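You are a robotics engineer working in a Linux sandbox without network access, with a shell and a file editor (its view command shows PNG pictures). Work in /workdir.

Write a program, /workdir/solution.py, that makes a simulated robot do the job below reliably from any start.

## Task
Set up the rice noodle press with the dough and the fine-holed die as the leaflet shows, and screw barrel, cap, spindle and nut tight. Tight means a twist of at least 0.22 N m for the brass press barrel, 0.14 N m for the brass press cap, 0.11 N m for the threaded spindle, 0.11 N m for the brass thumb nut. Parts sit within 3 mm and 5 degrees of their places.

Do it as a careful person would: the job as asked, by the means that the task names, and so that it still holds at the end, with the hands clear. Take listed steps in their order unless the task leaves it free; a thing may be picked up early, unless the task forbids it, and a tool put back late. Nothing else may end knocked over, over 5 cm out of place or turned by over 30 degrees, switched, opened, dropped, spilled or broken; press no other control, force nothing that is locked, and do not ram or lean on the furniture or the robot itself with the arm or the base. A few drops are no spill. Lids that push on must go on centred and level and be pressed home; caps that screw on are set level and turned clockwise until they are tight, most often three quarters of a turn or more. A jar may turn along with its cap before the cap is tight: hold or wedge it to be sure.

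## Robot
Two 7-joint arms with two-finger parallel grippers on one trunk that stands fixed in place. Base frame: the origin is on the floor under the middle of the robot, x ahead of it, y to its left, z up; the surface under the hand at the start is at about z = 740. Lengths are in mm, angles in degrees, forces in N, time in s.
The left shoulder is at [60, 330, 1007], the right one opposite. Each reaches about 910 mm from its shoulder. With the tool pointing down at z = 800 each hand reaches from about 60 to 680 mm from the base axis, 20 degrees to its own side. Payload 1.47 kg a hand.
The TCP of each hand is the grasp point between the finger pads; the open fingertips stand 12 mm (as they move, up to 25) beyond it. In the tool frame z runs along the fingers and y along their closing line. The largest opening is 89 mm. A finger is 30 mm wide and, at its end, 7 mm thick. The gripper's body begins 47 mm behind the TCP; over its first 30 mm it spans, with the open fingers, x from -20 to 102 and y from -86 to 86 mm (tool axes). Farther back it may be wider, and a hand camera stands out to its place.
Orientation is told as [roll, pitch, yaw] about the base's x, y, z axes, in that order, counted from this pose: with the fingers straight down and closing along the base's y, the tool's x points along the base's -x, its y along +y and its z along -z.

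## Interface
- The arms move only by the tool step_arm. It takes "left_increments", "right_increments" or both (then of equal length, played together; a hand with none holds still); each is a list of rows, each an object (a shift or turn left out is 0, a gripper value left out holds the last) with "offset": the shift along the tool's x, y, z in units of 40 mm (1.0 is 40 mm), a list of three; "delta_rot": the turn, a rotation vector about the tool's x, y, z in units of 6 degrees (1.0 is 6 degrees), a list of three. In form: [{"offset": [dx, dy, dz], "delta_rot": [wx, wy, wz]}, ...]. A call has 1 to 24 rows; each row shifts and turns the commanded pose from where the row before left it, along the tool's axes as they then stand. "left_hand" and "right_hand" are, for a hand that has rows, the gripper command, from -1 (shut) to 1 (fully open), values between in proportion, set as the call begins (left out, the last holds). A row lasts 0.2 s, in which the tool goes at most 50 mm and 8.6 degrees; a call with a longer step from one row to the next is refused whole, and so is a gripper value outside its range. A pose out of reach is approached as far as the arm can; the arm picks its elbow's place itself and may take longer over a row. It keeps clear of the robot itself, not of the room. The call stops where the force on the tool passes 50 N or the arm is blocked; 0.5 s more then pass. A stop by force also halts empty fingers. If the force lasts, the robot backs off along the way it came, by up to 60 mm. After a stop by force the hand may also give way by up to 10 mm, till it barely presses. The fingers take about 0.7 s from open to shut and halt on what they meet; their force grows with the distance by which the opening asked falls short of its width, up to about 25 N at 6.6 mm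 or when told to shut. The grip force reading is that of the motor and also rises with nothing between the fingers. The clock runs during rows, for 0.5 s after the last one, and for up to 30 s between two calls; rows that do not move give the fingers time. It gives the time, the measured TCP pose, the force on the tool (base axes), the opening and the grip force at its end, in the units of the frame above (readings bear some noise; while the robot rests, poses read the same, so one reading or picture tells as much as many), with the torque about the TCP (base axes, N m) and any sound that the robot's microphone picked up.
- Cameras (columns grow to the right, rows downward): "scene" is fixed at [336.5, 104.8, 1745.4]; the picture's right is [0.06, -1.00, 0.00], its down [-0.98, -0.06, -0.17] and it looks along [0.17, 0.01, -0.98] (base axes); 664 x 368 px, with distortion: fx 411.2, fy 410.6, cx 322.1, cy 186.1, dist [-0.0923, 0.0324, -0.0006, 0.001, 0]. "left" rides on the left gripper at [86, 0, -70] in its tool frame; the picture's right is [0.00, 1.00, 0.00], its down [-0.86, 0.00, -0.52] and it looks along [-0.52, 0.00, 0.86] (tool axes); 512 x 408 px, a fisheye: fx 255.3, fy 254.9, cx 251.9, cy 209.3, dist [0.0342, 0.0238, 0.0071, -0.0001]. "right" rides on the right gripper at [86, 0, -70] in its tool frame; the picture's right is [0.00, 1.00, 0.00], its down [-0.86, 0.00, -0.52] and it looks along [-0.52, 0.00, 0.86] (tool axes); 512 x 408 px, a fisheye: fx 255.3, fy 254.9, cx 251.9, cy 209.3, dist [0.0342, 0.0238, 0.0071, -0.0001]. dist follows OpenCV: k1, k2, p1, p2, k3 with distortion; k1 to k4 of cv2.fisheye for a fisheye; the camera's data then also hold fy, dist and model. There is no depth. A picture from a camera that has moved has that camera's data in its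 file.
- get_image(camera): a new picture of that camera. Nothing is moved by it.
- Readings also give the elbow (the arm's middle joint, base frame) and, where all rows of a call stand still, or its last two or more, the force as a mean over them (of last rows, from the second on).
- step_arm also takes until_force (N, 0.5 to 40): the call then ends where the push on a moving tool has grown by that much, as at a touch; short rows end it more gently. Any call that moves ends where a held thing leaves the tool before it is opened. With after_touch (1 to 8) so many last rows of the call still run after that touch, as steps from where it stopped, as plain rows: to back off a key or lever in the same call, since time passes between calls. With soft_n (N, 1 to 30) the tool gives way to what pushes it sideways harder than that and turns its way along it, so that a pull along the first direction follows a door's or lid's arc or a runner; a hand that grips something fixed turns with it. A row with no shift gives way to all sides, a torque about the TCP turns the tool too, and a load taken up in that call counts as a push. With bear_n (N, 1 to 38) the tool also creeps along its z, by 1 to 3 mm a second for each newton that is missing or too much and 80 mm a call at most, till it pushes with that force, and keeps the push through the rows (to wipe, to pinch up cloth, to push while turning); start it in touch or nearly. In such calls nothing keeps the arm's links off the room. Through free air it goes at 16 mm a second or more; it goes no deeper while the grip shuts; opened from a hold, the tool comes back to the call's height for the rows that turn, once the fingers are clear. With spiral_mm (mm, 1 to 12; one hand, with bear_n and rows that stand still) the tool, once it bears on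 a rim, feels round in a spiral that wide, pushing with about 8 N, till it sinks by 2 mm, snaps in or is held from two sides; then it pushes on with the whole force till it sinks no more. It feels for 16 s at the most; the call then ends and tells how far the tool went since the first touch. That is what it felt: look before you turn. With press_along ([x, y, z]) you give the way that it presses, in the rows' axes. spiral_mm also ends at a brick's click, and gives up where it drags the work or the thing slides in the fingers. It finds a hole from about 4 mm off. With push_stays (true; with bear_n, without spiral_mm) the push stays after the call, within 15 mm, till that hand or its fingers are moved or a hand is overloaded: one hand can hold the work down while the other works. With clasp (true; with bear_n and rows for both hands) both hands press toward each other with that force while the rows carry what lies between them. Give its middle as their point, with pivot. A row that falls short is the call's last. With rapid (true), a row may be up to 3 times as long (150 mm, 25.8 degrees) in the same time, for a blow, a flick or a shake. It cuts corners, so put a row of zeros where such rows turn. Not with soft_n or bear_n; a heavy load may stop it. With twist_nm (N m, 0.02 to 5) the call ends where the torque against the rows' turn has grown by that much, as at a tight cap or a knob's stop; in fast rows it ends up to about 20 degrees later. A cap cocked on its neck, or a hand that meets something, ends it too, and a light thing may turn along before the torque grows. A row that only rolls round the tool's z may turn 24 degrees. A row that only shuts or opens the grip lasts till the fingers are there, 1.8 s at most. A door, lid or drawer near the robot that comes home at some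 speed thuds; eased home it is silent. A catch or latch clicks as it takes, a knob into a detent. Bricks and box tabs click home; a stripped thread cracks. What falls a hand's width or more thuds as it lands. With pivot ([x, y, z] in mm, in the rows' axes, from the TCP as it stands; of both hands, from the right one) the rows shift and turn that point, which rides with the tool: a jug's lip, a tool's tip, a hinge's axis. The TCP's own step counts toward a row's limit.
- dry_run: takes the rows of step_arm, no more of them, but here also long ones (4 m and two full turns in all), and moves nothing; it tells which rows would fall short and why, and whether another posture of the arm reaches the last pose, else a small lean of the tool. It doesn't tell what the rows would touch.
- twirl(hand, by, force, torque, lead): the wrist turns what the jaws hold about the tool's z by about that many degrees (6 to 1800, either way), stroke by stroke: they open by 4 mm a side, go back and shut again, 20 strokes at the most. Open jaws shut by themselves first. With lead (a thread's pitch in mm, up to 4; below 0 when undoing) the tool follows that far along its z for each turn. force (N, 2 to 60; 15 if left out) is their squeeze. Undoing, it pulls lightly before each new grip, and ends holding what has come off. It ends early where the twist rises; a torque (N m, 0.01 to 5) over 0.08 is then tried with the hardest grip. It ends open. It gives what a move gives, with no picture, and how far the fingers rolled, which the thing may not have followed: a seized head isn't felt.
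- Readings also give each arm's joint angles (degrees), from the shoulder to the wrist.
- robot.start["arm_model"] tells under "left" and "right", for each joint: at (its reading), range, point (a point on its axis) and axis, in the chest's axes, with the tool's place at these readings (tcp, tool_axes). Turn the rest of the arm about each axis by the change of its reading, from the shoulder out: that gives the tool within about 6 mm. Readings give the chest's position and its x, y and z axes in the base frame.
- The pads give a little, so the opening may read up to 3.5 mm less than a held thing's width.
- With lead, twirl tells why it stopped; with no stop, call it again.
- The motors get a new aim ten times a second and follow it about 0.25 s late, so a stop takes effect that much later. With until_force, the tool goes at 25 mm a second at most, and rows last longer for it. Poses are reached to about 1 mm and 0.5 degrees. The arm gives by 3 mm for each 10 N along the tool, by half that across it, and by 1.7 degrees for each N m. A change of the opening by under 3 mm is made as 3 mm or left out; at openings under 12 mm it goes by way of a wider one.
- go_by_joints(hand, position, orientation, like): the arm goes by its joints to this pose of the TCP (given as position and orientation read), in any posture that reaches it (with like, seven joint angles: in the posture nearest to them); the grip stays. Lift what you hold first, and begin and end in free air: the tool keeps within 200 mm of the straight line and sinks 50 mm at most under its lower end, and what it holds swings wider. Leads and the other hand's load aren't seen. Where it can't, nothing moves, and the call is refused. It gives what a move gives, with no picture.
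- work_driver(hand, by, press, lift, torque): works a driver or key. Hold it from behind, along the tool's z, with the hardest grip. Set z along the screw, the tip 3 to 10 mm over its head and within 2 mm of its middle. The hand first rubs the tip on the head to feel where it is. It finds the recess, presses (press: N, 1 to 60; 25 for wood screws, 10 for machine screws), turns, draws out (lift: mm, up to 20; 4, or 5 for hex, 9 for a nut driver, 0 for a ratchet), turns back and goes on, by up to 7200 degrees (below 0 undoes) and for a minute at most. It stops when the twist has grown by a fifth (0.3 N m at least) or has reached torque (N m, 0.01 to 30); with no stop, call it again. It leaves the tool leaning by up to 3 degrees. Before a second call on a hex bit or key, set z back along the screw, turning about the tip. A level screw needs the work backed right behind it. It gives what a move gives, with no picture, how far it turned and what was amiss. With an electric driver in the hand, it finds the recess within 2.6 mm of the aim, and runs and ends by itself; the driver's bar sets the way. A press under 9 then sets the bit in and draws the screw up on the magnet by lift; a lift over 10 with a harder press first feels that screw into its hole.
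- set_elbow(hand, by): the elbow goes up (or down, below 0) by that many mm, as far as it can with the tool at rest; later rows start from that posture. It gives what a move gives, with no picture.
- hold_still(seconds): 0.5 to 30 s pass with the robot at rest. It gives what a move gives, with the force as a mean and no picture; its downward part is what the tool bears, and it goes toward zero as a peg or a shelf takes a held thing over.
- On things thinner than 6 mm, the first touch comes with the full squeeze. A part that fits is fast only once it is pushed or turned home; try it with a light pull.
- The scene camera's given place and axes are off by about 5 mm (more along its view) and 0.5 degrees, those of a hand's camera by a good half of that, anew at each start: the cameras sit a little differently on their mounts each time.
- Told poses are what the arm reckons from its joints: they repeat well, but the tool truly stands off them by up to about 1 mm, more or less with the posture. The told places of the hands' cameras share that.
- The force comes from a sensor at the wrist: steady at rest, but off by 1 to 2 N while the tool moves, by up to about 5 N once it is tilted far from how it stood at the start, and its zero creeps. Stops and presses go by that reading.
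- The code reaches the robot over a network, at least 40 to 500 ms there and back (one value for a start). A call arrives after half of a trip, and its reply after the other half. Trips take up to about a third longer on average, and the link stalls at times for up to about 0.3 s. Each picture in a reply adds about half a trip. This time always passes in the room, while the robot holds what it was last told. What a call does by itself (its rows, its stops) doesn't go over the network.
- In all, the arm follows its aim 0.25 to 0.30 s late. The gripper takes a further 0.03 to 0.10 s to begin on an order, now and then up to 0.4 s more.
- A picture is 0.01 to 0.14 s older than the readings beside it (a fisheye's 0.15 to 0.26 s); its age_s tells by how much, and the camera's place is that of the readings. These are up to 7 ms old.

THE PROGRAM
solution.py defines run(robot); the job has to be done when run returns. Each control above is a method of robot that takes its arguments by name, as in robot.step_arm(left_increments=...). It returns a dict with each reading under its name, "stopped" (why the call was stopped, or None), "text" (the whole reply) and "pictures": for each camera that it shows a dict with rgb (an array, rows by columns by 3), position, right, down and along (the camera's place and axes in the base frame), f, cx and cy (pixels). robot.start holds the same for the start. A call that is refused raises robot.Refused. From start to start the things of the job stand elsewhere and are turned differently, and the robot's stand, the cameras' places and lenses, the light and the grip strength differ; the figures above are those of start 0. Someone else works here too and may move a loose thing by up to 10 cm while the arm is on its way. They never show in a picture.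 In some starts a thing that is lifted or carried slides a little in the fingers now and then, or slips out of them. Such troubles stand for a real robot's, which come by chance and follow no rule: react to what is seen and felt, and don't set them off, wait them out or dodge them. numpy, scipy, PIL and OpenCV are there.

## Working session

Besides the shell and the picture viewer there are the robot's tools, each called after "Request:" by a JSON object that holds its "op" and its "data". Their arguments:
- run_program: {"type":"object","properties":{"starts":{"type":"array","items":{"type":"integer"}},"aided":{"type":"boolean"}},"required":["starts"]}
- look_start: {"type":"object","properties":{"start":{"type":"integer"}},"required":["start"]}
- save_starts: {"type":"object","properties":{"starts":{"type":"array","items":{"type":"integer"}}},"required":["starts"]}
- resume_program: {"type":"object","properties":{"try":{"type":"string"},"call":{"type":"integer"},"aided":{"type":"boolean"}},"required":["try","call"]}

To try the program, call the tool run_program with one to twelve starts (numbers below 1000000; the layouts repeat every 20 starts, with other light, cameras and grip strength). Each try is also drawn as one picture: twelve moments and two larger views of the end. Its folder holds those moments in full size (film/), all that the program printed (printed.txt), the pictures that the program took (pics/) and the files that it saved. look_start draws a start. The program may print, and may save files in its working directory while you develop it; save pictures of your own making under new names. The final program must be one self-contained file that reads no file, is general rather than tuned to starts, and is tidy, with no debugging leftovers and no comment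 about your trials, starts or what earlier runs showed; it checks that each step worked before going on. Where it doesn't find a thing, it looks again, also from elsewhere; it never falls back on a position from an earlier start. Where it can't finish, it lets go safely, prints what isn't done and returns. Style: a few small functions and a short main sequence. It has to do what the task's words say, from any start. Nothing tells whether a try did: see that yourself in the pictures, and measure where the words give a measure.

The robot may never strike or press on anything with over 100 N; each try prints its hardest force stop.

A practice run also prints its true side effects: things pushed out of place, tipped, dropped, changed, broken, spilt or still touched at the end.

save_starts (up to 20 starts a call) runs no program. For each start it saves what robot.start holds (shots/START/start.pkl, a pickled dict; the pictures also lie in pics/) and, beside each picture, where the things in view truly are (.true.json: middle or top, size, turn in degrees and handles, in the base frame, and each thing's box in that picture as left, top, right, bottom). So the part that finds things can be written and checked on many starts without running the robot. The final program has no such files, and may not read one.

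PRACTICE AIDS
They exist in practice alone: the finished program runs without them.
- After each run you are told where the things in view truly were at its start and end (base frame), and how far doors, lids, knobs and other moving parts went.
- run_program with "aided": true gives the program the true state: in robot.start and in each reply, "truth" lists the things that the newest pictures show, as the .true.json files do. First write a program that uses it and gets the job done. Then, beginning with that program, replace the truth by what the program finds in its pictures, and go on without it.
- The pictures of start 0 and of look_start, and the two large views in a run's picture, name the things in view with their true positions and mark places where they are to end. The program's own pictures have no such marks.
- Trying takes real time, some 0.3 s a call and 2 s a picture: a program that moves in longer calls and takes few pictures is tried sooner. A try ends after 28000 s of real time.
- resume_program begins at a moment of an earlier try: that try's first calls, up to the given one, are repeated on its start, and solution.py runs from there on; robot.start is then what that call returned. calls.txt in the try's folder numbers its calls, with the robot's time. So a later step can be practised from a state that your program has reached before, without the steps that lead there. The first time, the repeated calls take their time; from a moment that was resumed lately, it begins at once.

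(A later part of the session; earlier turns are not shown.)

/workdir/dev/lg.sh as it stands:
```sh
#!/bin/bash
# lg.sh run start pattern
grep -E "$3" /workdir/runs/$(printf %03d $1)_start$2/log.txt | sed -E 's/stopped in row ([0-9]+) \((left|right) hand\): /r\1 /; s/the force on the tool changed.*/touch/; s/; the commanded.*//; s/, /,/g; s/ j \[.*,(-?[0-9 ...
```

Request:
{"op": "run_program", "data": {"starts": [50,52,53,54,56,57,58,59,61,63,64,71], "aided": true}}

```text
start 50: the program ran to its end; ended at 1686 s after 847 calls; force stops 0; side effects: none; picture: runs/027_start50/film.png
truly, at the start (base frame, mm): three-legged press stand middle [638.0, -25.0, 787.0], turned -90.0 degrees; fine-holed die middle [425.0, 44.0, 763.0], turned 89.0 degrees; rice dough roll middle [612.0, 130.0, 771.0], turned 99.0 degrees; steel piston middle [700.0, -180.0, 755.0], turned 29.0 degrees; press crank middle [506.0, -244.0, 765.0], turned 58.0 degrees; brass press barrel middle [716.0, 151.0, 785.0], turned 60.0 degrees; brass press cap middle [607.0, -152.0, 757.0], turned -67.0 degrees; threaded spindle middle [421.0, -117.0, 796.0], turned 89.0 degrees; brass thumb nut middle [751.0, -52.0, 747.0], turned -99.0 degrees; tiffin spoon middle [442.0, 268.0, 811.0], turned -90.0 degrees; tiffin fork middle [506.0, 268.0, 811.0], turned -90.0 degrees; star die middle [426.0, 126.0, 763.0], turned 89.0 degrees; wooden cutlery block middle [474.0, 270.0, 758.0], turned -90.0 degrees; wide-holed die middle [423.0, -38.0, 763.0], turned 89.0 degrees; wooden die board middle [424.0, 8.0, 758.0], turned -91.0 degrees; folded blue t-shirt middle [489.0, -436.0, 771.0], turned -89.0 degrees
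truly, at the end (base frame, mm): three-legged press stand middle [638.0, -25.0, 787.0], turned -90.0 degrees; press crank middle [595.0, -23.0, 1005.0], turned -180.0 degrees; brass press barrel middle [634.0, -25.0, 868.0], turned -130.0 degrees; brass press cap middle [634.0, -25.0, 918.0], turned 179.0 degrees; threaded spindle middle [634.0, -25.0, 957.0], turned -90.0 degrees; brass thumb nut middle [402.0, -289.0, 753.0], turned -35.0 degrees; tiffin spoon middle [442.0, 268.0, 811.0], turned -90.0 degrees; folded blue t-shirt middle [489.0, -439.0, 771.0], turned -89.0 degrees; tiffin fork middle [506.0, 268.0, 811.0], turned -90.0 degrees; teal cup lid middle [449.0, 458.0, 746.0], turned 90.0 degrees; folded blue t-shirt middle [499.0, -436.0, 750.0], turned -91.0 degrees; teal cup lid middle [449.0, 372.0, 746.0], turned 90.0 degrees; stew cup middle [534.0, 458.0, 755.0], turned 90.0 degrees; carrier handle middle [494.0, 575.0, 764.0], turned -90.0 degrees; sauce cup middle [534.0, 372.0, 755.0], turned 90.0 degrees; wooden cutlery block middle [474.0, 270.0, 758.0], turned -90.0 degrees
TROUBLE 61 84.6 nut:make_handy>pick>pick_upright>hover the nut is not where it seemed to be
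TROUBLE 180 265.9 dough:bring_to_press>line_up DROPPED
SLID 278 433.5 dough:bring_to_press>line_up>line_up>look [-0.   0.   2.8] [0. 0. 0.]
TROUBLE 464 697.3 crank:bring_to_press>line_up DROPPED
TROUBLE 624 1132.1 nut:pick>pick_upright the fingers met something beside the nut
TROUBLE 658 1217.2 nut:bring_to_press the nut needs another grip
TROUBLE 697 1293.8 nut:bring_to_press>line_up DROPPED
TROUBLE 769 1479.6 nut:pick>hand_over>present>travel stopped in row 1 (right hand): the held thing left the tool;
TROUBLE 839 1656.1 nut:pick>hand_over>take_crosswise>close_on the fingers did not close on the nut
Not fitted: nut (the fingers did not close on the nut).
calls 847 time 1685.8 cpu 347

start 52: the program ran to its end; ended at 1677 s after 830 calls; force stops 0; side effects: none; picture: runs/027_start52/film.png
truly, at the start (base frame, mm): three-legged press stand middle [572.0, 11.0, 787.0], turned -91.0 degrees; fine-holed die middle [345.0, 102.0, 763.0], turned 90.0 degrees; rice dough roll middle [480.0, 156.0, 771.0], turned 74.0 degrees; steel piston middle [599.0, -132.0, 755.0], turned 77.0 degrees; press crank middle [419.0, -144.0, 765.0], turned -14.0 degrees; brass press barrel middle [579.0, 144.0, 785.0], turned -102.0 degrees; brass press cap middle [524.0, -132.0, 757.0], turned 96.0 degrees; threaded spindle middle [344.0, -59.0, 796.0], turned 90.0 degrees; brass thumb nut middle [417.0, -58.0, 747.0], turned 142.0 degrees; tiffin fork middle [406.0, 318.0, 811.0], turned -90.0 degrees; star die middle [346.0, 184.0, 763.0], turned 90.0 degrees; small steel saucer middle [480.0, 156.0, 745.0], turned 74.0 degrees; tiffin spoon middle [342.0, 318.0, 811.0], turned -90.0 degrees; wide-holed die middle [345.0, 20.0, 763.0], turned 90.0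 degrees; wooden die board middle [345.0, 66.0, 758.0], turned -90.0 degrees; wooden cutlery block middle [374.0, 320.0, 758.0], turned -90.0 degrees
truly, at the end (base frame, mm): three-legged press stand middle [572.0, 11.0, 787.0], turned -91.0 degrees; press crank middle [572.0, 45.0, 1009.0], turned 82.0 degrees; brass press barrel middle [567.0, 11.0, 868.0], turned 95.0 degrees; brass press cap middle [567.0, 11.0, 918.0], turned -151.0 degrees; threaded spindle middle [567.0, 11.0, 957.0], turned -95.0 degrees; brass thumb nut middle [567.0, 11.0, 1002.0], turned -73.0 degrees; tiffin fork middle [406.0, 318.0, 811.0], turned -90.0 degrees; tiffin spoon middle [342.0, 318.0, 811.0], turned -90.0 degrees; folded blue t-shirt middle [389.0, -387.0, 771.0], turned -89.0 degrees; sauce cup middle [434.0, 422.0, 755.0], turned 90.0 degrees; stew cup middle [434.0, 508.0, 755.0], turned 90.0 degrees; folded blue t-shirt middle [399.0, -382.0, 750.0], turned -91.0 degrees; teal cup lid middle [349.0, 422.0, 746.0], turned 90.0 degrees; teal cup lid middle [349.0, 508.0, 746.0], turned 90.0 degrees; wooden cutlery block middle [374.0, 320.0, 758.0], turned -90.0 degrees; tiffin carrier lid middle [512.0, 358.0, 754.0], turned 63.0 degrees
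TROUBLE 101 157.7 barrel:bring_to_press>line_up DROPPED
TROUBLE 333 606.6 cap:bring_to_press>line_up DROPPED
TROUBLE 564 1067.6 crank:bring_to_press>line_up DROPPED
calls 830 time 1676.8 cpu 279

start 53: the program ran to its end; ended at 1733 s after 950 calls; force stops 0; side effects: none; picture: runs/027_start53/film.png
truly, at the start (base frame, mm): three-legged press stand middle [545.0, -81.0, 787.0], turned -85.0 degrees; fine-holed die middle [330.0, 20.0, 763.0], turned 93.0 degrees; rice dough roll middle [434.0, 83.0, 771.0], turned 97.0 degrees; steel piston middle [612.0, -233.0, 755.0], turned 91.0 degrees; press crank middle [408.0, -60.0, 765.0], turned 84.0 degrees; brass press barrel middle [568.0, 62.0, 785.0], turned -27.0 degrees; brass press cap middle [511.0, -226.0, 757.0], turned -127.0 degrees; threaded spindle middle [339.0, -140.0, 796.0], turned 93.0 degrees; brass thumb nut middle [625.0, 181.0, 747.0], turned -138.0 degrees; tiffin fork middle [406.0, 218.0, 811.0], turned -90.0 degrees; tiffin spoon middle [342.0, 218.0, 811.0], turned -90.0 degrees; wooden cutlery block middle [374.0, 220.0, 758.0], turned -90.0 degrees; wide-holed die middle [335.0, -61.0, 763.0], turned 93.0 degrees; star die middle [326.0, 102.0, 763.0], turned 93.0 degrees; small steel saucer middle [434.0, 83.0, 745.0], turned 97.0 degrees; tiffin carrier lid middle [524.0, 210.0, 754.0], turned 90.0 degrees
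truly, at the end (base frame, mm): three-legged press stand middle [544.0, -81.0, 787.0], turned -86.0 degrees; press crank middle [402.0, -209.0, 765.0], turned -167.0 degrees; brass press barrel middle [540.0, -81.0, 868.0], turned 29.0 degrees; brass press cap middle [540.0, -81.0, 918.0], turned 82.0 degrees; threaded spindle middle [540.0, -81.0, 957.0], turned 39.0 degrees; brass thumb nut middle [625.0, 181.0, 747.0], turned -138.0 degrees; folded blue t-shirt middle [389.0, -487.0, 771.0], turned -89.0 degrees; tiffin carrier frame middle [529.0, 525.0, 838.0], turned -90.0 degrees; stew cup middle [434.0, 408.0, 755.0], turned 90.0 degrees; carrier handle middle [394.0, 525.0, 764.0], turned -90.0 degrees; folded blue t-shirt middle [399.0, -482.0, 750.0], turned -91.0 degrees; teal cup lid middle [349.0, 408.0, 746.0], turned 90.0 degrees; tiffin fork middle [406.0, 218.0, 811.0], turned -90.0 degrees; sauce cup middle [434.0, 322.0, 755.0], turned 90.0 degrees; tiffin spoon middle [342.0, 218.0, 811.0], turned -90.0 degrees; teal cup lid middle [349.0, 322.0, 746.0], turned 90.0 degrees
FLIP
TROUBLE 227 397.6 barrel:screw the barrel does not get tight
TROUBLE 479 800.9 spindle:bring_to_press>line_up DROPPED
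TROUBLE 616 1079.6 crank:bring_to_press the crank needs another grip
TROUBLE 647 1135.2 crank:bring_to_press>line_up DROPPED
TROUBLE 828 1512.1 crank:bring_to_press>slip_on_square>settle the hand does not get to its place
TROUBLE 882 1615.9 crank:bring_to_press>set_in the crank does not go in
TROUBLE 941 1709.3 crank:bring_to_press>set_in the crank does not go in
Not fitted: crank, nut (the crank does not go in).
calls 950 time 1732.5 cpu 243

start 54: the program ran to its end; ended at 2258 s after 1190 calls; force stops 0; side effects: none; picture: runs/027_start54/film.png
truly, at the start (base frame, mm): three-legged press stand middle [628.0, 29.0, 787.0], turned -92.0 degrees; fine-holed die middle [391.0, 81.0, 763.0], turned 89.0 degrees; rice dough roll middle [503.0, 188.0, 771.0], turned 88.0 degrees; steel piston middle [709.0, -141.0, 755.0], turned 4.0 degrees; press crank middle [475.0, -107.0, 765.0], turned -89.0 degrees; brass press barrel middle [476.0, 81.0, 785.0], turned 5.0 degrees; brass press cap middle [612.0, -117.0, 757.0], turned 71.0 degrees; threaded spindle middle [390.0, -80.0, 796.0], turned 89.0 degrees; brass thumb nut middle [400.0, -156.0, 747.0], turned 6.0 degrees; tiffin spoon middle [392.0, 318.0, 811.0], turned -90.0 degrees; tiffin fork middle [456.0, 318.0, 811.0], turned -90.0 degrees; star die middle [392.0, 163.0, 763.0], turned 89.0 degrees; wooden cutlery block middle [424.0, 320.0, 758.0], turned -90.0 degrees; small steel saucer middle [503.0, 188.0, 745.0], turned 88.0 degrees; wooden die board middle [391.0, 45.0, 758.0], turned -91.0 degrees; wide-holed die middle [391.0, -1.0, 763.0], turned 89.0 degrees
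truly, at the end (base frame, mm): three-legged press stand middle [626.0, 29.0, 787.0], turned -92.0 degrees; press crank middle [640.0, 58.0, 1009.0], turned 58.0 degrees; brass press barrel middle [622.0, 29.0, 868.0], turned -171.0 degrees; brass press cap middle [622.0, 29.0, 918.0], turned -65.0 degrees; threaded spindle middle [622.0, 29.0, 957.0], turned -120.0 degrees; brass thumb nut middle [622.0, 29.0, 1002.0], turned -170.0 degrees; tiffin spoon middle [392.0, 318.0, 811.0], turned -90.0 degrees; tiffin fork middle [456.0, 318.0, 811.0], turned -90.0 degrees; folded blue t-shirt middle [439.0, -387.0, 771.0], turned -89.0 degrees; teal cup lid middle [399.0, 422.0, 746.0], turned 90.0 degrees; sauce cup middle [484.0, 422.0, 755.0], turned 90.0 degrees; teal cup lid middle [399.0, 508.0, 746.0], turned 90.0 degrees; folded blue t-shirt middle [449.0, -383.0, 750.0], turned -91.0 degrees; stew cup middle [484.0, 508.0, 755.0], turned 90.0 degrees; wooden cutlery block middle [424.0, 320.0, 758.0], turned -90.0 degrees; carrier handle middle [444.0, 625.0, 764.0], turned -90.0 degrees
FLIP
TROUBLE 74 102.6 die:bring_to_press>line_up DROPPED
TROUBLE 146 227.7 die:bring_to_press the die needs another grip
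TROUBLE 344 616.3 barrel:screw>put_down>travel stopped in row 3 (left hand): the held thing left the tool; 
TROUBLE 344 616.3 barrel:screw>put_down>height the barrel slipped out
SLID 401 731.3 barrel:bring_to_press>line_up>line_up>look [-0.   0.   5.4] [-0.  0. -0.]
TROUBLE 491 963.3 barrel:screw the barrel does not get tight
TROUBLE 555 1078.4 barrel:bring_to_press>line_up>line_up>travel stopped in row 5 (left hand): the held thing left the tool; 
TROUBLE 720 1369.5 dough:bring_to_press>line_up DROPPED
SLID 819 1537.3 dough:bring_to_press>line_up>line_up>look [-0.   0.   2.8] [-0. -0. -0.]
SLID 872 1618.9 cap:bring_to_press>line_up>line_up>look [-0.  -0.   5.4] [ 0.  0. -0.]
TROUBLE 1016 1870.7 nut:bring_to_press>line_up>line_up>travel stopped in row 11 (left hand): the held thing left the tool;
calls 1190 time 2257.7 cpu 117

start 56: the program ran to its end; ended at 1655 s after 871 calls; force stops 0; side effects: none; picture: runs/027_start56/film.png
truly, at the start (base frame, mm): three-legged press stand middle [500.0, 21.0, 787.0], turned -94.0 degrees; fine-holed die middle [342.0, 70.0, 763.0], turned 92.0 degrees; rice dough roll middle [502.0, 186.0, 771.0], turned 85.0 degrees; steel piston middle [642.0, -55.0, 755.0], turned -134.0 degrees; press crank middle [414.0, -126.0, 765.0], turned 77.0 degrees; brass press barrel middle [625.0, 195.0, 785.0], turned 26.0 degrees; brass press cap middle [485.0, -104.0, 757.0], turned 90.0 degrees; threaded spindle middle [347.0, -91.0, 796.0], turned 92.0 degrees; brass thumb nut middle [627.0, 36.0, 747.0], turned -15.0 degrees; tiffin spoon middle [342.0, 318.0, 811.0], turned -90.0 degrees; tiffin fork middle [406.0, 318.0, 811.0], turned -90.0 degrees; star die middle [340.0, 152.0, 763.0], turned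 92.0 degrees; wide-holed die middle [344.0, -12.0, 763.0], turned 92.0 degrees; folded blue t-shirt middle [389.0, -387.0, 771.0], turned -89.0 degrees; folded blue t-shirt middle [399.0, -382.0, 750.0], turned -91.0 degrees; wooden die board middle [343.0, 34.0, 758.0], turned -88.0 degrees
truly, at the end (base frame, mm): three-legged press stand middle [500.0, 21.0, 787.0], turned -94.0 degrees; press crank middle [523.0, -5.0, 1005.0], turned -42.0 degrees; brass press barrel middle [495.0, 21.0, 868.0], turned -156.0 degrees; brass press cap middle [495.0, 21.0, 918.0], turned 49.0 degrees; threaded spindle middle [495.0, 21.0, 957.0], turned -132.0 degrees; brass thumb nut middle [467.0, 60.0, 747.0], turned 108.0 degrees; tiffin fork middle [406.0, 318.0, 811.0], turned -90.0 degrees; tiffin spoon middle [342.0, 318.0, 811.0], turned -90.0 degrees; folded blue t-shirt middle [389.0, -387.0, 771.0], turned -89.0 degrees; sauce cup middle [434.0, 422.0, 755.0], turned 90.0 degrees; stew cup middle [434.0, 508.0, 755.0], turned 90.0 degrees; folded blue t-shirt middle [399.0, -382.0, 750.0], turned -91.0 degrees; teal cup lid middle [349.0, 422.0, 746.0], turned 90.0 degrees; teal cup lid middle [349.0, 508.0, 746.0], turned 90.0 degrees; wooden cutlery block middle [374.0, 320.0, 758.0], turned -90.0 degrees; tiffin carrier frame middle [529.0, 625.0, 838.0], turned -90.0 degrees
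TROUBLE 97 128.5 barrel:bring_to_press>line_up DROPPED
TROUBLE 298 552.7 barrel:screw the barrel does not get tight
TROUBLE 486 860.1 cap:bring_to_press>line_up DROPPED
TROUBLE 743 1343.1 nut:bring_to_press>line_up DROPPED
TROUBLE 775 1422.8 nut:pick>find_part>spot_fallen>look_closely>travel stopped in row 14 (left hand): the force on the tool changed
TROUBLE 806 1497.5 nut:pick>find_part>spot_fallen>look_closely>travel stopped in row 14 (left hand): the force on the tool changed
TROUBLE 837 1571.2 nut:pick>find_part>spot_fallen>look_closely>travel stopped in row 14 (left hand): the force on the tool changed
TROUBLE 868 1648.4 nut:pick>find_part>spot_fallen>look_closely>travel stopped in row 14 (left hand): the force on the tool changed
Not fitted: nut (stopped in row 14 (left hand): the force on the tool changed by as much as was asked; the commanded pose now lies on the row's line, as far along as the tool got).
calls 871 time 1654.8 cpu 174

start 57: the program ran to its end; ended at 1659 s after 765 calls; force stops 0; side effects: press dough broken; picture: runs/027_start57/film.png
truly, at the start (base frame, mm): three-legged press stand middle [602.0, -8.0, 787.0], turned 5.0 degrees; fine-holed die middle [369.0, 77.0, 763.0], turned 87.0 degrees; rice dough roll middle [476.0, 143.0, 771.0], turned 87.0 degrees; steel piston middle [456.0, -63.0, 755.0], turned -75.0 degrees; press crank middle [523.0, -155.0, 765.0], turned -148.0 degrees; brass press barrel middle [622.0, 143.0, 785.0], turned -36.0 degrees; brass press cap middle [680.0, -163.0, 757.0], turned -19.0 degrees; threaded spindle middle [362.0, -84.0, 796.0], turned 87.0 degrees; brass thumb nut middle [379.0, 224.0, 747.0], turned -85.0 degrees; tiffin spoon middle [392.0, 318.0, 811.0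], turned -90.0 degrees; tiffin fork middle [456.0, 318.0, 811.0], turned -90.0 degrees; folded blue t-shirt middle [439.0, -387.0, 771.0], turned -89.0 degrees; star die middle [373.0, 159.0, 763.0], turned 87.0 degrees; folded blue t-shirt middle [449.0, -382.0, 750.0], turned -91.0 degrees; wide-holed die middle [365.0, -5.0, 763.0], turned 87.0 degrees; wooden cutlery block middle [424.0, 320.0, 758.0], turned -90.0 degrees
truly, at the end (base frame, mm): three-legged press stand middle [603.0, -8.0, 787.0], turned 4.0 degrees; press crank middle [639.0, -27.0, 1004.0], turned -22.0 degrees; brass press barrel middle [603.0, -13.0, 868.0], turned -62.0 degrees; brass press cap middle [603.0, -13.0, 918.0], turned -95.0 degrees; threaded spindle middle [603.0, -13.0, 957.0], turned 158.0 degrees; brass thumb nut middle [365.0, 273.0, 747.0], turned -80.0 degrees; tiffin spoon middle [399.0, 322.0, 811.0], turned -91.0 degrees; tiffin fork middle [459.0, 317.0, 811.0], turned -91.0 degrees; folded blue t-shirt middle [439.0, -387.0, 771.0], turned -89.0 degrees; teal cup lid middle [399.0, 422.0, 746.0], turned 90.0 degrees; sauce cup middle [484.0, 422.0, 755.0], turned 90.0 degrees; teal cup lid middle [399.0, 508.0, 746.0], turned 90.0 degrees; stew cup middle [484.0, 508.0, 755.0], turned 90.0 degrees; folded blue t-shirt middle [449.0, -382.0, 750.0], turned -91.0 degrees; wooden cutlery block middle [427.0, 321.0, 758.0], turned -91.0 degrees; carrier handle middle [444.0, 625.0, 764.0], turned -90.0 degrees
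TROUBLE 105 180.1 barrel:bring_to_press>line_up DROPPED
TROUBLE 259 519.2 dough:bring_to_press>line_up DROPPED
TROUBLE 328 679.7 dough:pick>pick_toppled>close_on the fingers did not close on the dough
TROUBLE 616 1264.6 nut:bring_to_press>line_up DROPPED
TROUBLE 667 1416.3 nut:pick>pick_upright the fingers met something beside the nut
TROUBLE 718 1530.4 nut:bring_to_press>set_in the nut does not go in
TROUBLE 741 1602.0 nut:pick>pick_upright>hover>travel stopped in row 21 (left hand): the force on the tool changed
TROUBLE 762 1652.6 nut:pick>pick_upright the fingers met something beside the nut
Not fitted: nut (the fingers met something beside the nut).
calls 765 time 1658.3 cpu 85

start 58: the program ran to its end; ended at 1139 s after 540 calls; force stops 0; side effects: press crank on the floor; picture: runs/027_start58/film.png
truly, at the start (base frame, mm): three-legged press stand middle [566.0, 84.0, 787.0], turned -97.0 degrees; fine-holed die middle [341.0, 133.0, 763.0], turned 90.0 degrees; rice dough roll middle [459.0, 230.0, 771.0], turned 90.0 degrees; steel piston middle [420.0, 95.0, 755.0], turned 13.0 degrees; press crank middle [340.0, -146.0, 765.0], turned 48.0 degrees; brass press barrel middle [615.0, 239.0, 785.0], turned 21.0 degrees; brass press cap middle [531.0, -80.0, 757.0], turned 91.0 degrees; threaded spindle middle [342.0, -28.0, 796.0], turned 90.0 degrees; brass thumb nut middle [278.0, -59.0, 747.0], turned 163.0 degrees; folded blue t-shirt middle [389.0, -337.0, 771.0], turned -89.0 degrees; wide-holed die middle [342.0, 51.0, 763.0], turned 90.0 degrees; folded blue t-shirt middle [399.0, -332.0, 750.0], turned -91.0 degrees; star die middle [341.0, 215.0, 763.0], turned 90.0 degrees; tiffin spoon middle [342.0, 368.0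, 811.0], turned -90.0 degrees; tiffin fork middle [406.0, 368.0, 811.0], turned -90.0 degrees; blue t-shirt middle [634.0, -308.0, 768.0], its own corners (two of the hem, then the upper outer ends) [[571.0, -290.0, 742.0], [600.0, -377.0, 742.0], [630.0, -404.0, 741.0], [590.0, -225.0, 741.0]], the middle of its top edge [734.0, -329.0, 742.0], 20% lying open
truly, at the end (base frame, mm): three-legged press stand middle [566.0, 84.0, 787.0], turned -97.0 degrees; brass press barrel middle [561.0, 85.0, 868.0], turned 115.0 degrees; brass press cap middle [561.0, 85.0, 918.0], turned -134.0 degrees; threaded spindle middle [561.0, 85.0, 957.0], turned -135.0 degrees; brass thumb nut middle [278.0, -59.0, 747.0], turned 163.0 degrees; tiffin fork middle [406.0, 367.0, 811.0], turned -89.0 degrees; tiffin spoon middle [342.0, 366.0, 811.0], turned -89.0 degrees; sauce cup middle [434.0, 472.0, 755.0], turned 90.0 degrees; folded blue t-shirt middle [389.0, -337.0, 771.0], turned -89.0 degrees; wooden cutlery block middle [374.0, 369.0, 758.0], turned -89.0 degrees; teal cup lid middle [349.0, 472.0, 746.0], turned 90.0 degrees; stew cup middle [434.0, 558.0, 755.0], turned 90.0 degrees; folded blue t-shirt middle [399.0, -332.0, 750.0], turned -91.0 degrees; teal cup lid middle [349.0, 558.0, 746.0], turned 90.0 degrees; tiffin carrier lid middle [524.0, 360.0, 754.0], turned 90.0 degrees; divided tin middle [579.0, 505.0, 768.0], turned 110.0 degrees
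TROUBLE 180 282.7 piston:bring_to_press>line_up DROPPED
TROUBLE 399 670.8 crank:bring_to_press>line_up DROPPED
TROUBLE 486 1015.4 crank:pick>pick_upright>hover>travel stopped in row 18 (left hand): the force on the tool changed
TROUBLE 503 1055.1 crank:pick>pick_upright>hover>travel stopped in row 18 (left hand): the force on the tool changed
TROUBLE 520 1095.5 crank:pick>pick_upright>hover>travel stopped in row 18 (left hand): the force on the tool changed
TROUBLE 537 1134.3 crank:pick>pick_upright>hover>travel stopped in row 18 (left hand): the force on the tool changed
Not fitted: crank, nut (stopped in row 18 (left hand): the force on the tool changed by as much as was asked; the commanded pose now lies on the row's line, as far along as the tool got).
calls 540 time 1138.9 cpu 309

start 59: the program ran to its end; ended at 1330 s after 723 calls; force stops 0; side effects: none; picture: runs/027_start59/film.png
truly, at the start (base frame, mm): three-legged press stand middle [626.0, -25.0, 787.0], turned 172.0 degrees; fine-holed die middle [400.0, 10.0, 763.0], turned 85.0 degrees; rice dough roll middle [519.0, 133.0, 771.0], turned 95.0 degrees; steel piston middle [760.0, -188.0, 755.0], turned -149.0 degrees; press crank middle [501.0, -123.0, 765.0], turned 97.0 degrees; brass press barrel middle [666.0, 140.0, 785.0], turned 155.0 degrees; brass press cap middle [576.0, -163.0, 757.0], turned 96.0 degrees; threaded spindle middle [386.0, -151.0, 796.0], turned 85.0 degrees; brass thumb nut middle [438.0, 175.0, 747.0], turned -41.0 degrees; tiffin spoon middle [392.0, 268.0, 811.0], turned -90.0 degrees; tiffin fork middle [456.0, 268.0, 811.0], turned -90.0 degrees; wooden cutlery block middle [424.0, 270.0, 758.0], turned -90.0 degrees; wide-holed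 die middle [393.0, -72.0, 763.0], turned 85.0 degrees; star die middle [408.0, 91.0, 763.0], turned 85.0 degrees; teal cup lid middle [399.0, 372.0, 746.0], turned 90.0 degrees; sauce cup middle [484.0, 372.0, 755.0], turned 90.0 degrees
truly, at the end (base frame, mm): three-legged press stand middle [626.0, -25.0, 787.0], turned 172.0 degrees; press crank middle [649.0, -47.0, 1010.0], turned -51.0 degrees; brass press barrel middle [627.0, -21.0, 868.0], turned 0.0 degrees; brass press cap middle [627.0, -21.0, 918.0], turned 163.0 degrees; threaded spindle middle [627.0, -21.0, 957.0], turned -138.0 degrees; brass thumb nut middle [627.0, -21.0, 1002.0], turned -135.0 degrees; folded blue t-shirt middle [439.0, -437.0, 771.0], turned -89.0 degrees; tiffin spoon middle [392.0, 268.0, 811.0], turned -90.0 degrees; tiffin fork middle [456.0, 268.0, 811.0], turned -90.0 degrees; teal cup lid middle [399.0, 458.0, 746.0], turned 90.0 degrees; stew cup middle [484.0, 458.0, 755.0], turned 90.0 degrees; folded blue t-shirt middle [449.0, -433.0, 750.0], turned -91.0 degrees; teal cup lid middle [399.0, 372.0, 746.0], turned 90.0 degrees; sauce cup middle [484.0, 372.0, 755.0], turned 90.0 degrees; carrier handle middle [444.0, 575.0, 764.0], turned -90.0 degrees; tiffin carrier frame middle [579.0, 575.0, 838.0], turned -90.0 degrees
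SLID 153 217.2 dough:bring_to_press>line_up>line_up>look [0.  0.  3.2] [-0. -0. -0.]
TROUBLE 203 294.6 cap:bring_to_press>line_up DROPPED
TROUBLE 423 694.3 crank:bring_to_press>line_up DROPPED
TROUBLE 536 960.0 nut:bring_to_press>line_up DROPPED
TROUBLE 612 1153.5 nut:bring_to_press the nut needs another grip
calls 723 time 1330.3 cpu 288

start 61: the program ran to its end; ended at 1128 s after 673 calls; force stops 0; side effects: none; picture: runs/027_start61/film.png
truly, at the start (base frame, mm): three-legged press stand middle [530.0, 16.0, 787.0], turned -90.0 degrees; fine-holed die middle [327.0, 115.0, 763.0], turned 95.0 degrees; rice dough roll middle [474.0, 167.0, 771.0], turned 112.0 degrees; steel piston middle [665.0, -63.0, 755.0], turned 158.0 degrees; press crank middle [447.0, -124.0, 765.0], turned 89.0 degrees; brass press barrel middle [609.0, 198.0, 785.0], turned 23.0 degrees; brass press cap middle [544.0, -125.0, 757.0], turned 15.0 degrees; threaded spindle middle [340.0, -45.0, 796.0], turned 95.0 degrees; brass thumb nut middle [683.0, 96.0, 747.0], turned 32.0 degrees; folded blue t-shirt middle [389.0, -387.0, 771.0], turned -89.0 degrees; tiffin spoon middle [342.0, 318.0, 811.0], turned -90.0 degrees; tiffin fork middle [406.0, 318.0, 811.0], turned -90.0 degrees; folded blue t-shirt middle [399.0, -382.0, 750.0], turned -91.0 degrees; star die middle [320.0, 197.0, 763.0], turned 95.0 degrees; wide-holed die middle [334.0, 33.0, 763.0], turned 95.0 degrees; wooden die board middle [330.0, 79.0, 758.0], turned -85.0 degrees
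truly, at the end (base frame, mm): three-legged press stand middle [530.0, 16.0, 787.0], turned -91.0 degrees; press crank middle [515.0, 48.0, 1009.0], turned 108.0 degrees; brass press barrel middle [525.0, 16.0, 868.0], turned 142.0 degrees; brass press cap middle [525.0, 16.0, 918.0], turned -124.0 degrees; threaded spindle middle [525.0, 16.0, 957.0], turned 111.0 degrees; brass thumb nut middle [525.0, 16.0, 1002.0], turned -83.0 degrees; tiffin fork middle [406.0, 318.0, 811.0], turned -90.0 degrees; tiffin spoon middle [342.0, 318.0, 811.0], turned -90.0 degrees; folded blue t-shirt middle [389.0, -387.0, 771.0], turned -89.0 degrees; sauce cup middle [434.0, 422.0, 755.0], turned 90.0 degrees; stew cup middle [434.0, 508.0, 755.0], turned 90.0 degrees; folded blue t-shirt middle [399.0, -382.0, 750.0], turned -91.0 degrees; teal cup lid middle [349.0, 422.0, 746.0], turned 90.0 degrees; teal cup lid middle [349.0, 508.0, 746.0], turned 90.0 degrees; wooden cutlery block middle [374.0, 320.0, 758.0], turned -90.0 degrees; tiffin carrier frame middle [529.0, 625.0, 838.0], turned -90.0 degrees
TROUBLE 154 222.5 dough:bring_to_press>line_up DROPPED
TROUBLE 280 427.3 piston:bring_to_press>line_up DROPPED
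TROUBLE 435 695.7 spindle:bring_to_press>line_up DROPPED
calls 673 time 1128.3 cpu 66

start 63: the program ran to its end; ended at 2102 s after 900 calls; force stops 0; side effects: press nut on the floor; picture: runs/027_start63/film.png
truly, at the start (base frame, mm): three-legged press stand middle [538.0, 37.0, 787.0], turned -83.0 degrees; fine-holed die middle [386.0, 72.0, 763.0], turned 92.0 degrees; rice dough roll middle [560.0, 191.0, 771.0], turned 93.0 degrees; steel piston middle [634.0, -101.0, 755.0], turned -119.0 degrees; press crank middle [399.0, -196.0, 765.0], turned 129.0 degrees; brass press barrel middle [668.0, 189.0, 785.0], turned -149.0 degrees; brass press cap middle [531.0, -105.0, 757.0], turned 152.0 degrees; threaded spindle middle [391.0, -89.0, 796.0], turned 92.0 degrees; brass thumb nut middle [470.0, 209.0, 747.0], turned 31.0 degrees; tiffin spoon middle [392.0, 318.0, 811.0], turned -90.0 degrees; tiffin fork middle [456.0, 318.0, 811.0], turned -90.0 degrees; star die middle [384.0, 154.0, 763.0], turned 92.0 degrees; wooden cutlery block middle [424.0, 320.0, 758.0], turned -90.0 degrees; small steel saucer middle [560.0, 191.0, 745.0], turned 93.0 degrees; wide-holed die middle [389.0, -10.0, 763.0], turned 92.0 degrees; teal cup lid middle [399.0, 422.0, 746.0], turned 90.0 degrees
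truly, at the end (base frame, mm): three-legged press stand middle [537.0, 36.0, 787.0], turned -85.0 degrees; press crank middle [552.0, 3.0, 1005.0], turned -60.0 degrees; brass press barrel middle [533.0, 36.0, 868.0], turned -51.0 degrees; brass press cap middle [533.0, 36.0, 918.0], turned 2.0 degrees; threaded spindle middle [533.0, 36.0, 957.0], turned 120.0 degrees; tiffin spoon middle [392.0, 318.0, 811.0], turned -90.0 degrees; tiffin fork middle [456.0, 318.0, 811.0], turned -90.0 degrees; folded blue t-shirt middle [439.0, -387.0, 771.0], turned -89.0 degrees; teal cup lid middle [399.0, 422.0, 746.0], turned 90.0 degrees; sauce cup middle [484.0, 422.0, 755.0], turned 90.0 degrees; teal cup lid middle [399.0, 508.0, 746.0], turned 90.0 degrees; folded blue t-shirt middle [449.0, -383.0, 750.0], turned -91.0 degrees; stew cup middle [484.0, 508.0, 755.0], turned 90.0 degrees; wooden cutlery block middle [424.0, 320.0, 758.0], turned -90.0 degrees; carrier handle middle [444.0, 625.0, 764.0], turned -90.0 degrees; tiffin carrier frame middle [579.0, 625.0, 838.0], turned -90.0 degrees
TROUBLE 147 232.0 dough:bring_to_press>line_up DROPPED
TROUBLE 423 717.1 crank:bring_to_press>line_up DROPPED
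TROUBLE 551 1056.8 nut:bring_to_press>line_up DROPPED
TROUBLE 625 1277.4 nut:pick>pick_upright>hover the nut is not where it seemed to be
TROUBLE 717 1543.8 nut:pick>pick_upright>hover the nut is not where it seemed to be
TROUBLE 807 1811.5 nut:pick>pick_upright>hover the nut is not where it seemed to be
TROUBLE 897 2094.2 nut:pick>pick_upright>hover the nut is not where it seemed to be
Not fitted: nut (the nut is not where it seemed to be).
calls 900 time 2102.4 cpu 391

start 64: the program ran to its end; ended at 752 s after 374 calls; force stops 0; side effects: none; picture: runs/027_start64/film.png
truly, at the start (base frame, mm): three-legged press stand middle [511.0, 39.0, 787.0], turned -90.0 degrees; fine-holed die middle [332.0, 63.0, 763.0], turned 98.0 degrees; rice dough roll middle [444.0, 175.0, 771.0], turned 91.0 degrees; steel piston middle [623.0, -154.0, 755.0], turned 93.0 degrees; press crank middle [414.0, -164.0, 765.0], turned -4.0 degrees; brass press barrel middle [632.0, 245.0, 785.0], turned -108.0 degrees; brass press cap middle [537.0, -98.0, 757.0], turned 52.0 degrees; threaded spindle middle [354.0, -97.0, 796.0], turned 98.0 degrees; brass thumb nut middle [582.0, 159.0, 747.0], turned -95.0 degrees; tiffin fork middle [406.0, 318.0, 811.0], turned -90.0 degrees; tiffin spoon middle [342.0, 318.0, 811.0], turned -90.0 degrees; star die middle [321.0, 144.0, 763.0], turned 98.0 degrees; wooden cutlery block middle [374.0, 320.0, 758.0], turned -90.0 degrees; wide-holed die middle [343.0, -19.0, 763.0], turned 98.0 degrees; small steel saucer middle [444.0, 175.0, 745.0], turned 91.0 degrees; folded blue t-shirt middle [389.0, -387.0, 771.0], turned -89.0 degrees
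truly, at the end (base frame, mm): three-legged press stand middle [510.0, 38.0, 787.0], turned -90.0 degrees; fine-holed die middle [505.0, 38.0, 821.0], turned 96.0 degrees; rice dough roll middle [444.0, 175.0, 771.0], turned 91.0 degrees; steel piston middle [623.0, -154.0, 755.0], turned 93.0 degrees; press crank middle [414.0, -164.0, 765.0], turned -4.0 degrees; brass press barrel middle [611.0, 83.0, 766.0], turned -140.0 degrees; brass press cap middle [537.0, -98.0, 757.0], turned 52.0 degrees; threaded spindle middle [354.0, -97.0, 796.0], turned 98.0 degrees; brass thumb nut middle [582.0, 159.0, 747.0], turned -95.0 degrees; tiffin fork middle [406.0, 318.0, 811.0], turned -90.0 degrees; tiffin spoon middle [342.0, 318.0, 811.0], turned -90.0 degrees; folded blue t-shirt middle [389.0, -387.0, 771.0], turned -89.0 degrees; sauce cup middle [434.0, 422.0, 755.0], turned 90.0 degrees; stew cup middle [434.0, 508.0, 755.0], turned 90.0 degrees; teal cup lid middle [349.0, 422.0, 746.0], turned 90.0 degrees; folded blue t-shirt middle [399.0, -382.0, 750.0], turned -91.0 degrees
TROUBLE 99 145.8 barrel:bring_to_press>line_up DROPPED
TROUBLE 167 291.9 barrel:pick>pick_toppled>feel_down the fingers find no room beside a fallen part
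TROUBLE 235 444.4 barrel:pick>pick_toppled>feel_down the fingers find no room beside a fallen part
TROUBLE 303 591.3 barrel:pick>pick_toppled>feel_down the fingers find no room beside a fallen part
TROUBLE 371 745.1 barrel:pick>pick_toppled>feel_down the fingers find no room beside a fallen part
Not fitted: barrel, dough, piston, cap, spindle, crank, nut (the fingers find no room beside a fallen part).
calls 374 time 751.9 cpu 116

start 71: the program ran to its end; ended at 3247 s after 999 calls; force stops 0; side effects: press crank on the floor; press spindle was dropped, not set down; press crank was dropped, not set down; picture: runs/027_start71/film.png
truly, at the start (base frame, mm): three-legged press stand middle [504.0, 84.0, 787.0], turned -88.0 degrees; fine-holed die middle [360.0, 142.0, 763.0], turned 93.0 degrees; rice dough roll middle [489.0, 236.0, 771.0], turned 85.0 degrees; steel piston middle [624.0, -15.0, 755.0], turned 89.0 degrees; press crank middle [428.0, -70.0, 765.0], turned -90.0 degrees; brass press barrel middle [589.0, 250.0, 785.0], turned -167.0 degrees; brass press cap middle [502.0, -59.0, 757.0], turned -84.0 degrees; threaded spindle middle [369.0, -19.0, 796.0], turned 93.0 degrees; brass thumb nut middle [288.0, 25.0, 747.0], turned -75.0 degrees; tiffin fork middle [406.0, 368.0, 811.0], turned -90.0 degrees; star die middle [355.0, 224.0, 763.0], turned 93.0 degrees; tiffin spoon middle [342.0, 368.0, 811.0], turned -90.0 degrees; small steel saucer middle [489.0, 236.0, 745.0], turned 85.0 degrees; wooden die board middle [362.0, 106.0, 758.0], turned -87.0 degrees; wide-holed die middle [364.0, 60.0, 763.0], turned 93.0 degrees; wooden cutlery block middle [374.0, 370.0, 758.0], turned -90.0 degrees
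truly, at the end (base frame, mm): three-legged press stand middle [504.0, 85.0, 787.0], turned -88.0 degrees; brass press barrel middle [500.0, 84.0, 868.0], turned -134.0 degrees; brass press cap middle [500.0, 84.0, 918.0], turned 146.0 degrees; threaded spindle middle [500.0, 84.0, 957.0], turned -150.0 degrees; brass thumb nut middle [288.0, 25.0, 747.0], turned -75.0 degrees; tiffin fork middle [406.0, 368.0, 811.0], turned -90.0 degrees; tiffin spoon middle [342.0, 368.0, 811.0], turned -90.0 degrees; sauce cup middle [434.0, 472.0, 755.0], turned 90.0 degrees; folded blue t-shirt middle [389.0, -337.0, 771.0], turned -89.0 degrees; wooden cutlery block middle [374.0, 370.0, 758.0], turned -90.0 degrees; teal cup lid middle [349.0, 472.0, 746.0], turned 90.0 degrees; stew cup middle [434.0, 558.0, 755.0], turned 90.0 degrees; folded blue t-shirt middle [399.0, -332.0, 750.0], turned -91.0 degrees; teal cup lid middle [349.0, 558.0, 746.0], turned 90.0 degrees; tiffin carrier lid middle [524.0, 360.0, 754.0], turned 90.0 degrees; divided tin middle [579.0, 505.0, 768.0], turned 110.0 degrees
TROUBLE 270 471.2 spindle:bring_to_press>line_up DROPPED
TROUBLE 390 731.3 crank:bring_to_press>line_up DROPPED
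TROUBLE 555 1425.8 crank:pick>pick_upright>hover the crank is not where it seemed to be
TROUBLE 702 2031.9 crank:pick>pick_upright>hover the crank is not where it seemed to be
TROUBLE 833 2568.4 crank:pick>pick_upright>hover the crank is not where it seemed to be
TROUBLE 996 3237.8 crank:pick>pick_upright>hover the crank is not where it seemed to be
Not fitted: crank, nut (the crank is not where it seemed to be).
calls 999 time 3247.1 cpu 2241
```

```bash
cd /workdir; cp dev/main.py solution.py; dev/lg.sh 27 53 'crank' 200 | awk '$1>740' | grep -E 'LOOK.*(line_up|set_in|pick_upright )|set_in>(lower|[^l])|set_in |slip_on_square>(settle|lower)' | cut -c1-215 | head -36; dev/lg.sh 27 53 'slip_on_square ' 150 | awk 'NR%5==1' | head -8
```

```text
743 LOOK 94 crank:bring_to_press>line_up>line_up>look ring [539.5 -81.4] -85.0 known [540.7 -81.1 0. ] TRUE [498.0,-144.0,1052.0] bottom 286.0 tilt 0 yaw -57.0 rel [30.1 -0.3 4.9]
747 1388.6 crank:bring_to_press>set_in>lower>move l [540.7,-81.9,1035.5] [0.0,0.0,135.0] F [-0.4,-0.3,-0.1] T [0.1,0.02,-0.02] w 23.9 26.8 j7 0 !! r3 touch
749 LOOK 95 crank:bring_to_press>set_in>look ring [539.5 -81.4] -85.0 known [539.9 -81.5 0. ] TRUE [562.0,-103.0,1030.0] bottom 265.0 tilt 0 yaw -45.0 rel [30. -0.1 5.5]
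750 1390.8 crank:bring_to_press>set_in>lower>move l [540.6,-81.9,1035.5] [0.0,0.0,135.0] F [-0.3,-0.6,0.1] T [0.11,-0.02,-0.02] w 23.9 27.1 j7 0 !! r3 touch
752 LOOK 96 crank:bring_to_press>set_in>look ring [539.5 -81.4] -85.0 known [539.9 -81.5 0. ] TRUE [562.0,-103.0,1030.0] bottom 265.0 tilt 0 yaw -45.0 rel [30.1 -0.2 5.5]
753 1396.3 crank:bring_to_press>set_in l [542.1,-82.4,1024.5] [0.0,0.2,135.0] F [-0.5,-0.7,-0.1] T [0.11,-0.02,-0.02] w 23.9 26.6 j7 0 !! the left tool went since the first touch: [1.5,-0.6,-11.0] !! 
754 1397.5 crank:bring_to_press>set_in>lower>move l [542.1,-82.4,1024.5] [0.0,0.2,135.0] F [-0.4,-0.2,0.2] T [0.06,-0.04,-0.01] w 23.9 27.4 j7 0 !! r3 touch
756 LOOK 97 crank:bring_to_press>set_in>look ring [539.5 -81.4] -85.0 known [539.9 -81.5 0. ] TRUE [563.0,-103.0,1019.0] bottom 254.0 tilt 0 yaw -45.0 rel [29.4 -0.3 5.6]
757 1403.2 crank:bring_to_press>set_in l [543.7,-83.8,1015.0] [0.2,0.0,135.1] F [-0.7,-0.9,-0.1] T [0.06,-0.05,0.0] w 23.9 26.8 j7 0 !! the left tool went since the first touch: [1.6,-1.5,-9.7] !! r3 
758 1404.4 crank:bring_to_press>set_in>lower>move l [543.6,-83.8,1015.0] [0.2,0.0,135.1] F [-0.5,-0.6,0.2] T [0.07,-0.03,-0.01] w 23.9 27.1 j7 0 !! r3 touch
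777 1435.0 crank:bring_to_press>slip_on_square>settle>move l [543.8,-84.1,1017.3] [0.1,-0.3,135.1] F [-0.9,-0.1,-0.7] T [0.14,0.05,-0.03] w 23.9 27.3 j7 0
778 1436.0 crank:bring_to_press>slip_on_square>settle l [543.6,-83.9,1017.7] [0.1,0.3,135.1] F [-0.5,-0.3,-1.7] T [0.11,0.0,-0.02] w 23.9 26.9 j7 0
779 1437.5 crank:bring_to_press>slip_on_square>lower>move l [543.6,-83.9,1014.8] [0.1,0.3,135.1] F [-0.3,-0.6,-0.4] T [0.12,-0.01,-0.02] w 23.9 27.2 j7 0 !! r4 touch
798 1468.7 crank:bring_to_press>slip_on_square>settle>move l [543.2,-84.3,1016.4] [0.0,-0.1,134.9] F [-2.7,-0.2,-3.1] T [0.06,0.06,-0.02] w 23.9 27.0 j7 0
799 1469.7 crank:bring_to_press>slip_on_square>settle l [543.3,-84.3,1017.3] [0.0,0.0,134.9] F [-2.6,-1.3,-2.8] T [0.05,0.1,-0.02] w 23.9 26.8 j7 0
800 1470.7 crank:bring_to_press>slip_on_square>settle l [543.5,-84.1,1018.8] [0.2,-0.2,135.3] F [-2.9,-1.4,-2.8] T [0.08,0.08,-0.03] w 23.9 27.0 j7 0
801 1471.7 crank:bring_to_press>slip_on_square>settle l [543.5,-84.1,1018.9] [0.2,-0.1,135.3] F [-3.1,-1.3,-1.9] T [0.1,0.1,-0.03] w 23.9 26.7 j7 0
802 1472.7 crank:bring_to_press>slip_on_square>settle l [543.3,-84.0,1018.8] [0.1,0.2,135.3] F [-3.3,-1.1,-0.5] T [0.08,0.08,-0.03] w 23.9 27.0 j7 0
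803 1473.7 crank:bring_to_press>slip_on_square>settle l [543.4,-83.8,1018.7] [0.3,0.3,134.6] F [-2.8,-3.0,-0.9] T [0.05,0.06,-0.03] w 23.9 26.9 j7 0
804 1475.1 crank:bring_to_press>slip_on_square>lower>move l [543.2,-84.0,1014.8] [0.3,0.1,134.7] F [-3.2,-1.6,-1.8] T [0.07,0.04,-0.02] w 23.9 26.5 j7 0 !! r4 touch
823 1506.7 crank:bring_to_press>slip_on_square>settle>move l [543.3,-83.9,1014.7] [0.5,0.0,135.0] F [-2.7,-1.2,-5.3] T [-0.07,-0.04,-0.14] w 23.9 26.8 j7 0
824 1507.9 crank:bring_to_press>slip_on_square>settle l [543.3,-84.2,1014.9] [0.0,-0.3,134.8] F [-2.9,-0.4,-9.0] T [0.02,0.0,-0.11] w 23.9 26.8 j7 0
825 1509.1 crank:bring_to_press>slip_on_square>settle l [544.9,-83.2,1024.3] [-0.1,0.3,135.5] F [0.3,-1.1,1.4] T [0.05,-0.01,-0.02] w 23.9 27.2 j7 0
826 1510.1 crank:bring_to_press>slip_on_square>settle l [544.9,-83.3,1024.1] [0.1,0.2,135.1] F [0.3,0.1,6.3] T [0.11,0.02,-0.02] w 23.9 26.2 j7 0
827 1511.1 crank:bring_to_press>slip_on_square>settle l [544.7,-83.4,1024.1] [0.1,0.5,135.2] F [0.7,1.0,11.0] T [0.09,0.05,-0.03] w 23.9 26.9 j7 0
828 1512.1 crank:bring_to_press>slip_on_square>settle l [544.6,-83.5,1023.9] [0.1,0.5,135.4] F [1.7,0.9,15.4] T [0.11,0.05,-0.03] w 23.9 27.3 j7 0
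TROUBLE crank:bring_to_press>slip_on_square>settle the hand does not get to its place
859 LOOK 103 crank:pick>pick_upright ring [539.5 -81.3] -86.0 known [540.2 -81.7 0. ] TRUE [400.0,-208.0,765.0] bottom 0.0 tilt 0 yaw -167.0 rel [31.4 0.5 5.3]
865 LOOK 104 crank:bring_to_press>line_up>line_up>look ring [539.5 -81.3] -86.0 known [540.2 -81.7 0. ] TRUE [479.0,-36.0,1050.0] bottom 285.0 tilt 0 yaw -150.0 rel [30.1 -0.4 5.5]
868 1585.2 crank:bring_to_press>set_in>lower>move r [539.6,-81.1,1035.5] [0.1,0.1,11.5] F [-0.3,0.0,-0.1] T [-0.05,-0.09,-0.01] w 23.9 26.4 j7 -129 !! r3 touch
870 LOOK 105 crank:bring_to_press>set_in>look ring [539.5 -81.3] -86.0 known [539.3 -80.9 0. ] TRUE [510.0,-87.0,1030.0] bottom 265.0 tilt 0 yaw -168.0 rel [30.2 0.1 5.6]
871 1587.3 crank:bring_to_press>set_in>lower>move r [539.6,-81.0,1035.5] [0.1,0.1,11.5] F [-0.4,-0.1,0.1] T [-0.04,-0.11,-0.01] w 23.9 26.6 j7 -129 !! r3 touch
873 LOOK 106 crank:bring_to_press>set_in>look ring [539.5 -81.3] -86.0 known [539.3 -80.9 0. ] TRUE [510.0,-87.0,1030.0] bottom 265.0 tilt 0 yaw -168.0 rel [30.2 0. 5.6]
874 1593.7 crank:bring_to_press>set_in r [538.0,-82.6,1024.2] [-0.3,0.1,11.5] F [-0.1,0.0,0.2] T [-0.01,-0.07,-0.01] w 23.9 26.6 j7 -129 !! the right tool went since the first touch: [-1.7,-1.8,-11.0]
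875 1594.8 crank:bring_to_press>set_in>lower>move r [538.0,-82.6,1024.2] [-0.3,0.1,11.5] F [-0.1,0.0,0.0] T [-0.02,-0.08,-0.01] w 23.9 27.1 j7 -129 !! r3 touch
877 LOOK 107 crank:bring_to_press>set_in>look ring [539.5 -81.3] -86.0 known [539.3 -80.9 0. ] TRUE [508.0,-89.0,1019.0] bottom 254.0 tilt 0 yaw -168.0 rel [30.7 -0.3 5.3]
759 1405.2 crank:bring_to_press>slip_on_square l [543.9,-83.9,1015.0] [0.2,-0.1,135.1] F [-2.5,-0.1,0.1] T [0.13,0.01,0.0] w 23.9 26.9 j7 0
764 1413.3 crank:bring_to_press>slip_on_square l [542.8,-84.1,1014.9] [-0.1,0.4,130.8] F [0.3,-1.4,-0.2] T [0.1,0.01,-0.01] w 23.9 26.9 j7 -4 !! r3 th
769 1422.5 crank:bring_to_press>slip_on_square l [542.5,-84.1,1014.9] [-0.2,0.8,129.2] F [-0.7,-0.3,6.0] T [0.18,0.03,-0.02] w 23.9 26.8 j7 -5
774 1430.6 crank:bring_to_press>slip_on_square l [542.4,-84.1,1015.0] [-0.2,0.9,125.7] F [0.5,-1.4,-0.1] T [0.1,-0.01,-0.01] w 23.9 27.2 j7 -8 !! r3 t
783 1444.3 crank:bring_to_press>slip_on_square l [542.6,-84.6,1014.8] [-0.1,0.6,124.1] F [0.2,-1.4,-0.1] T [0.08,0.0,-0.01] w 23.9 26.6 j7 -10 !! r2 t
788 1453.4 crank:bring_to_press>slip_on_square l [541.9,-84.4,1014.6] [-0.1,1.0,122.5] F [-0.8,-1.0,4.9] T [0.15,0.09,0.01] w 23.9 26.6 j7 -12
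793 1461.0 crank:bring_to_press>slip_on_square l [541.8,-84.3,1014.6] [0.0,1.3,121.8] F [0.0,-1.1,0.1] T [0.06,0.01,0.06] w 23.9 26.9 j7 -12 !! r2 the
806 1477.9 crank:bring_to_press>slip_on_square l [543.1,-84.4,1014.8] [0.2,0.3,128.0] F [-2.1,-0.4,-1.1] T [0.08,0.06,0.0] w 23.9 26.9 j7 -7 !! r6 the
```

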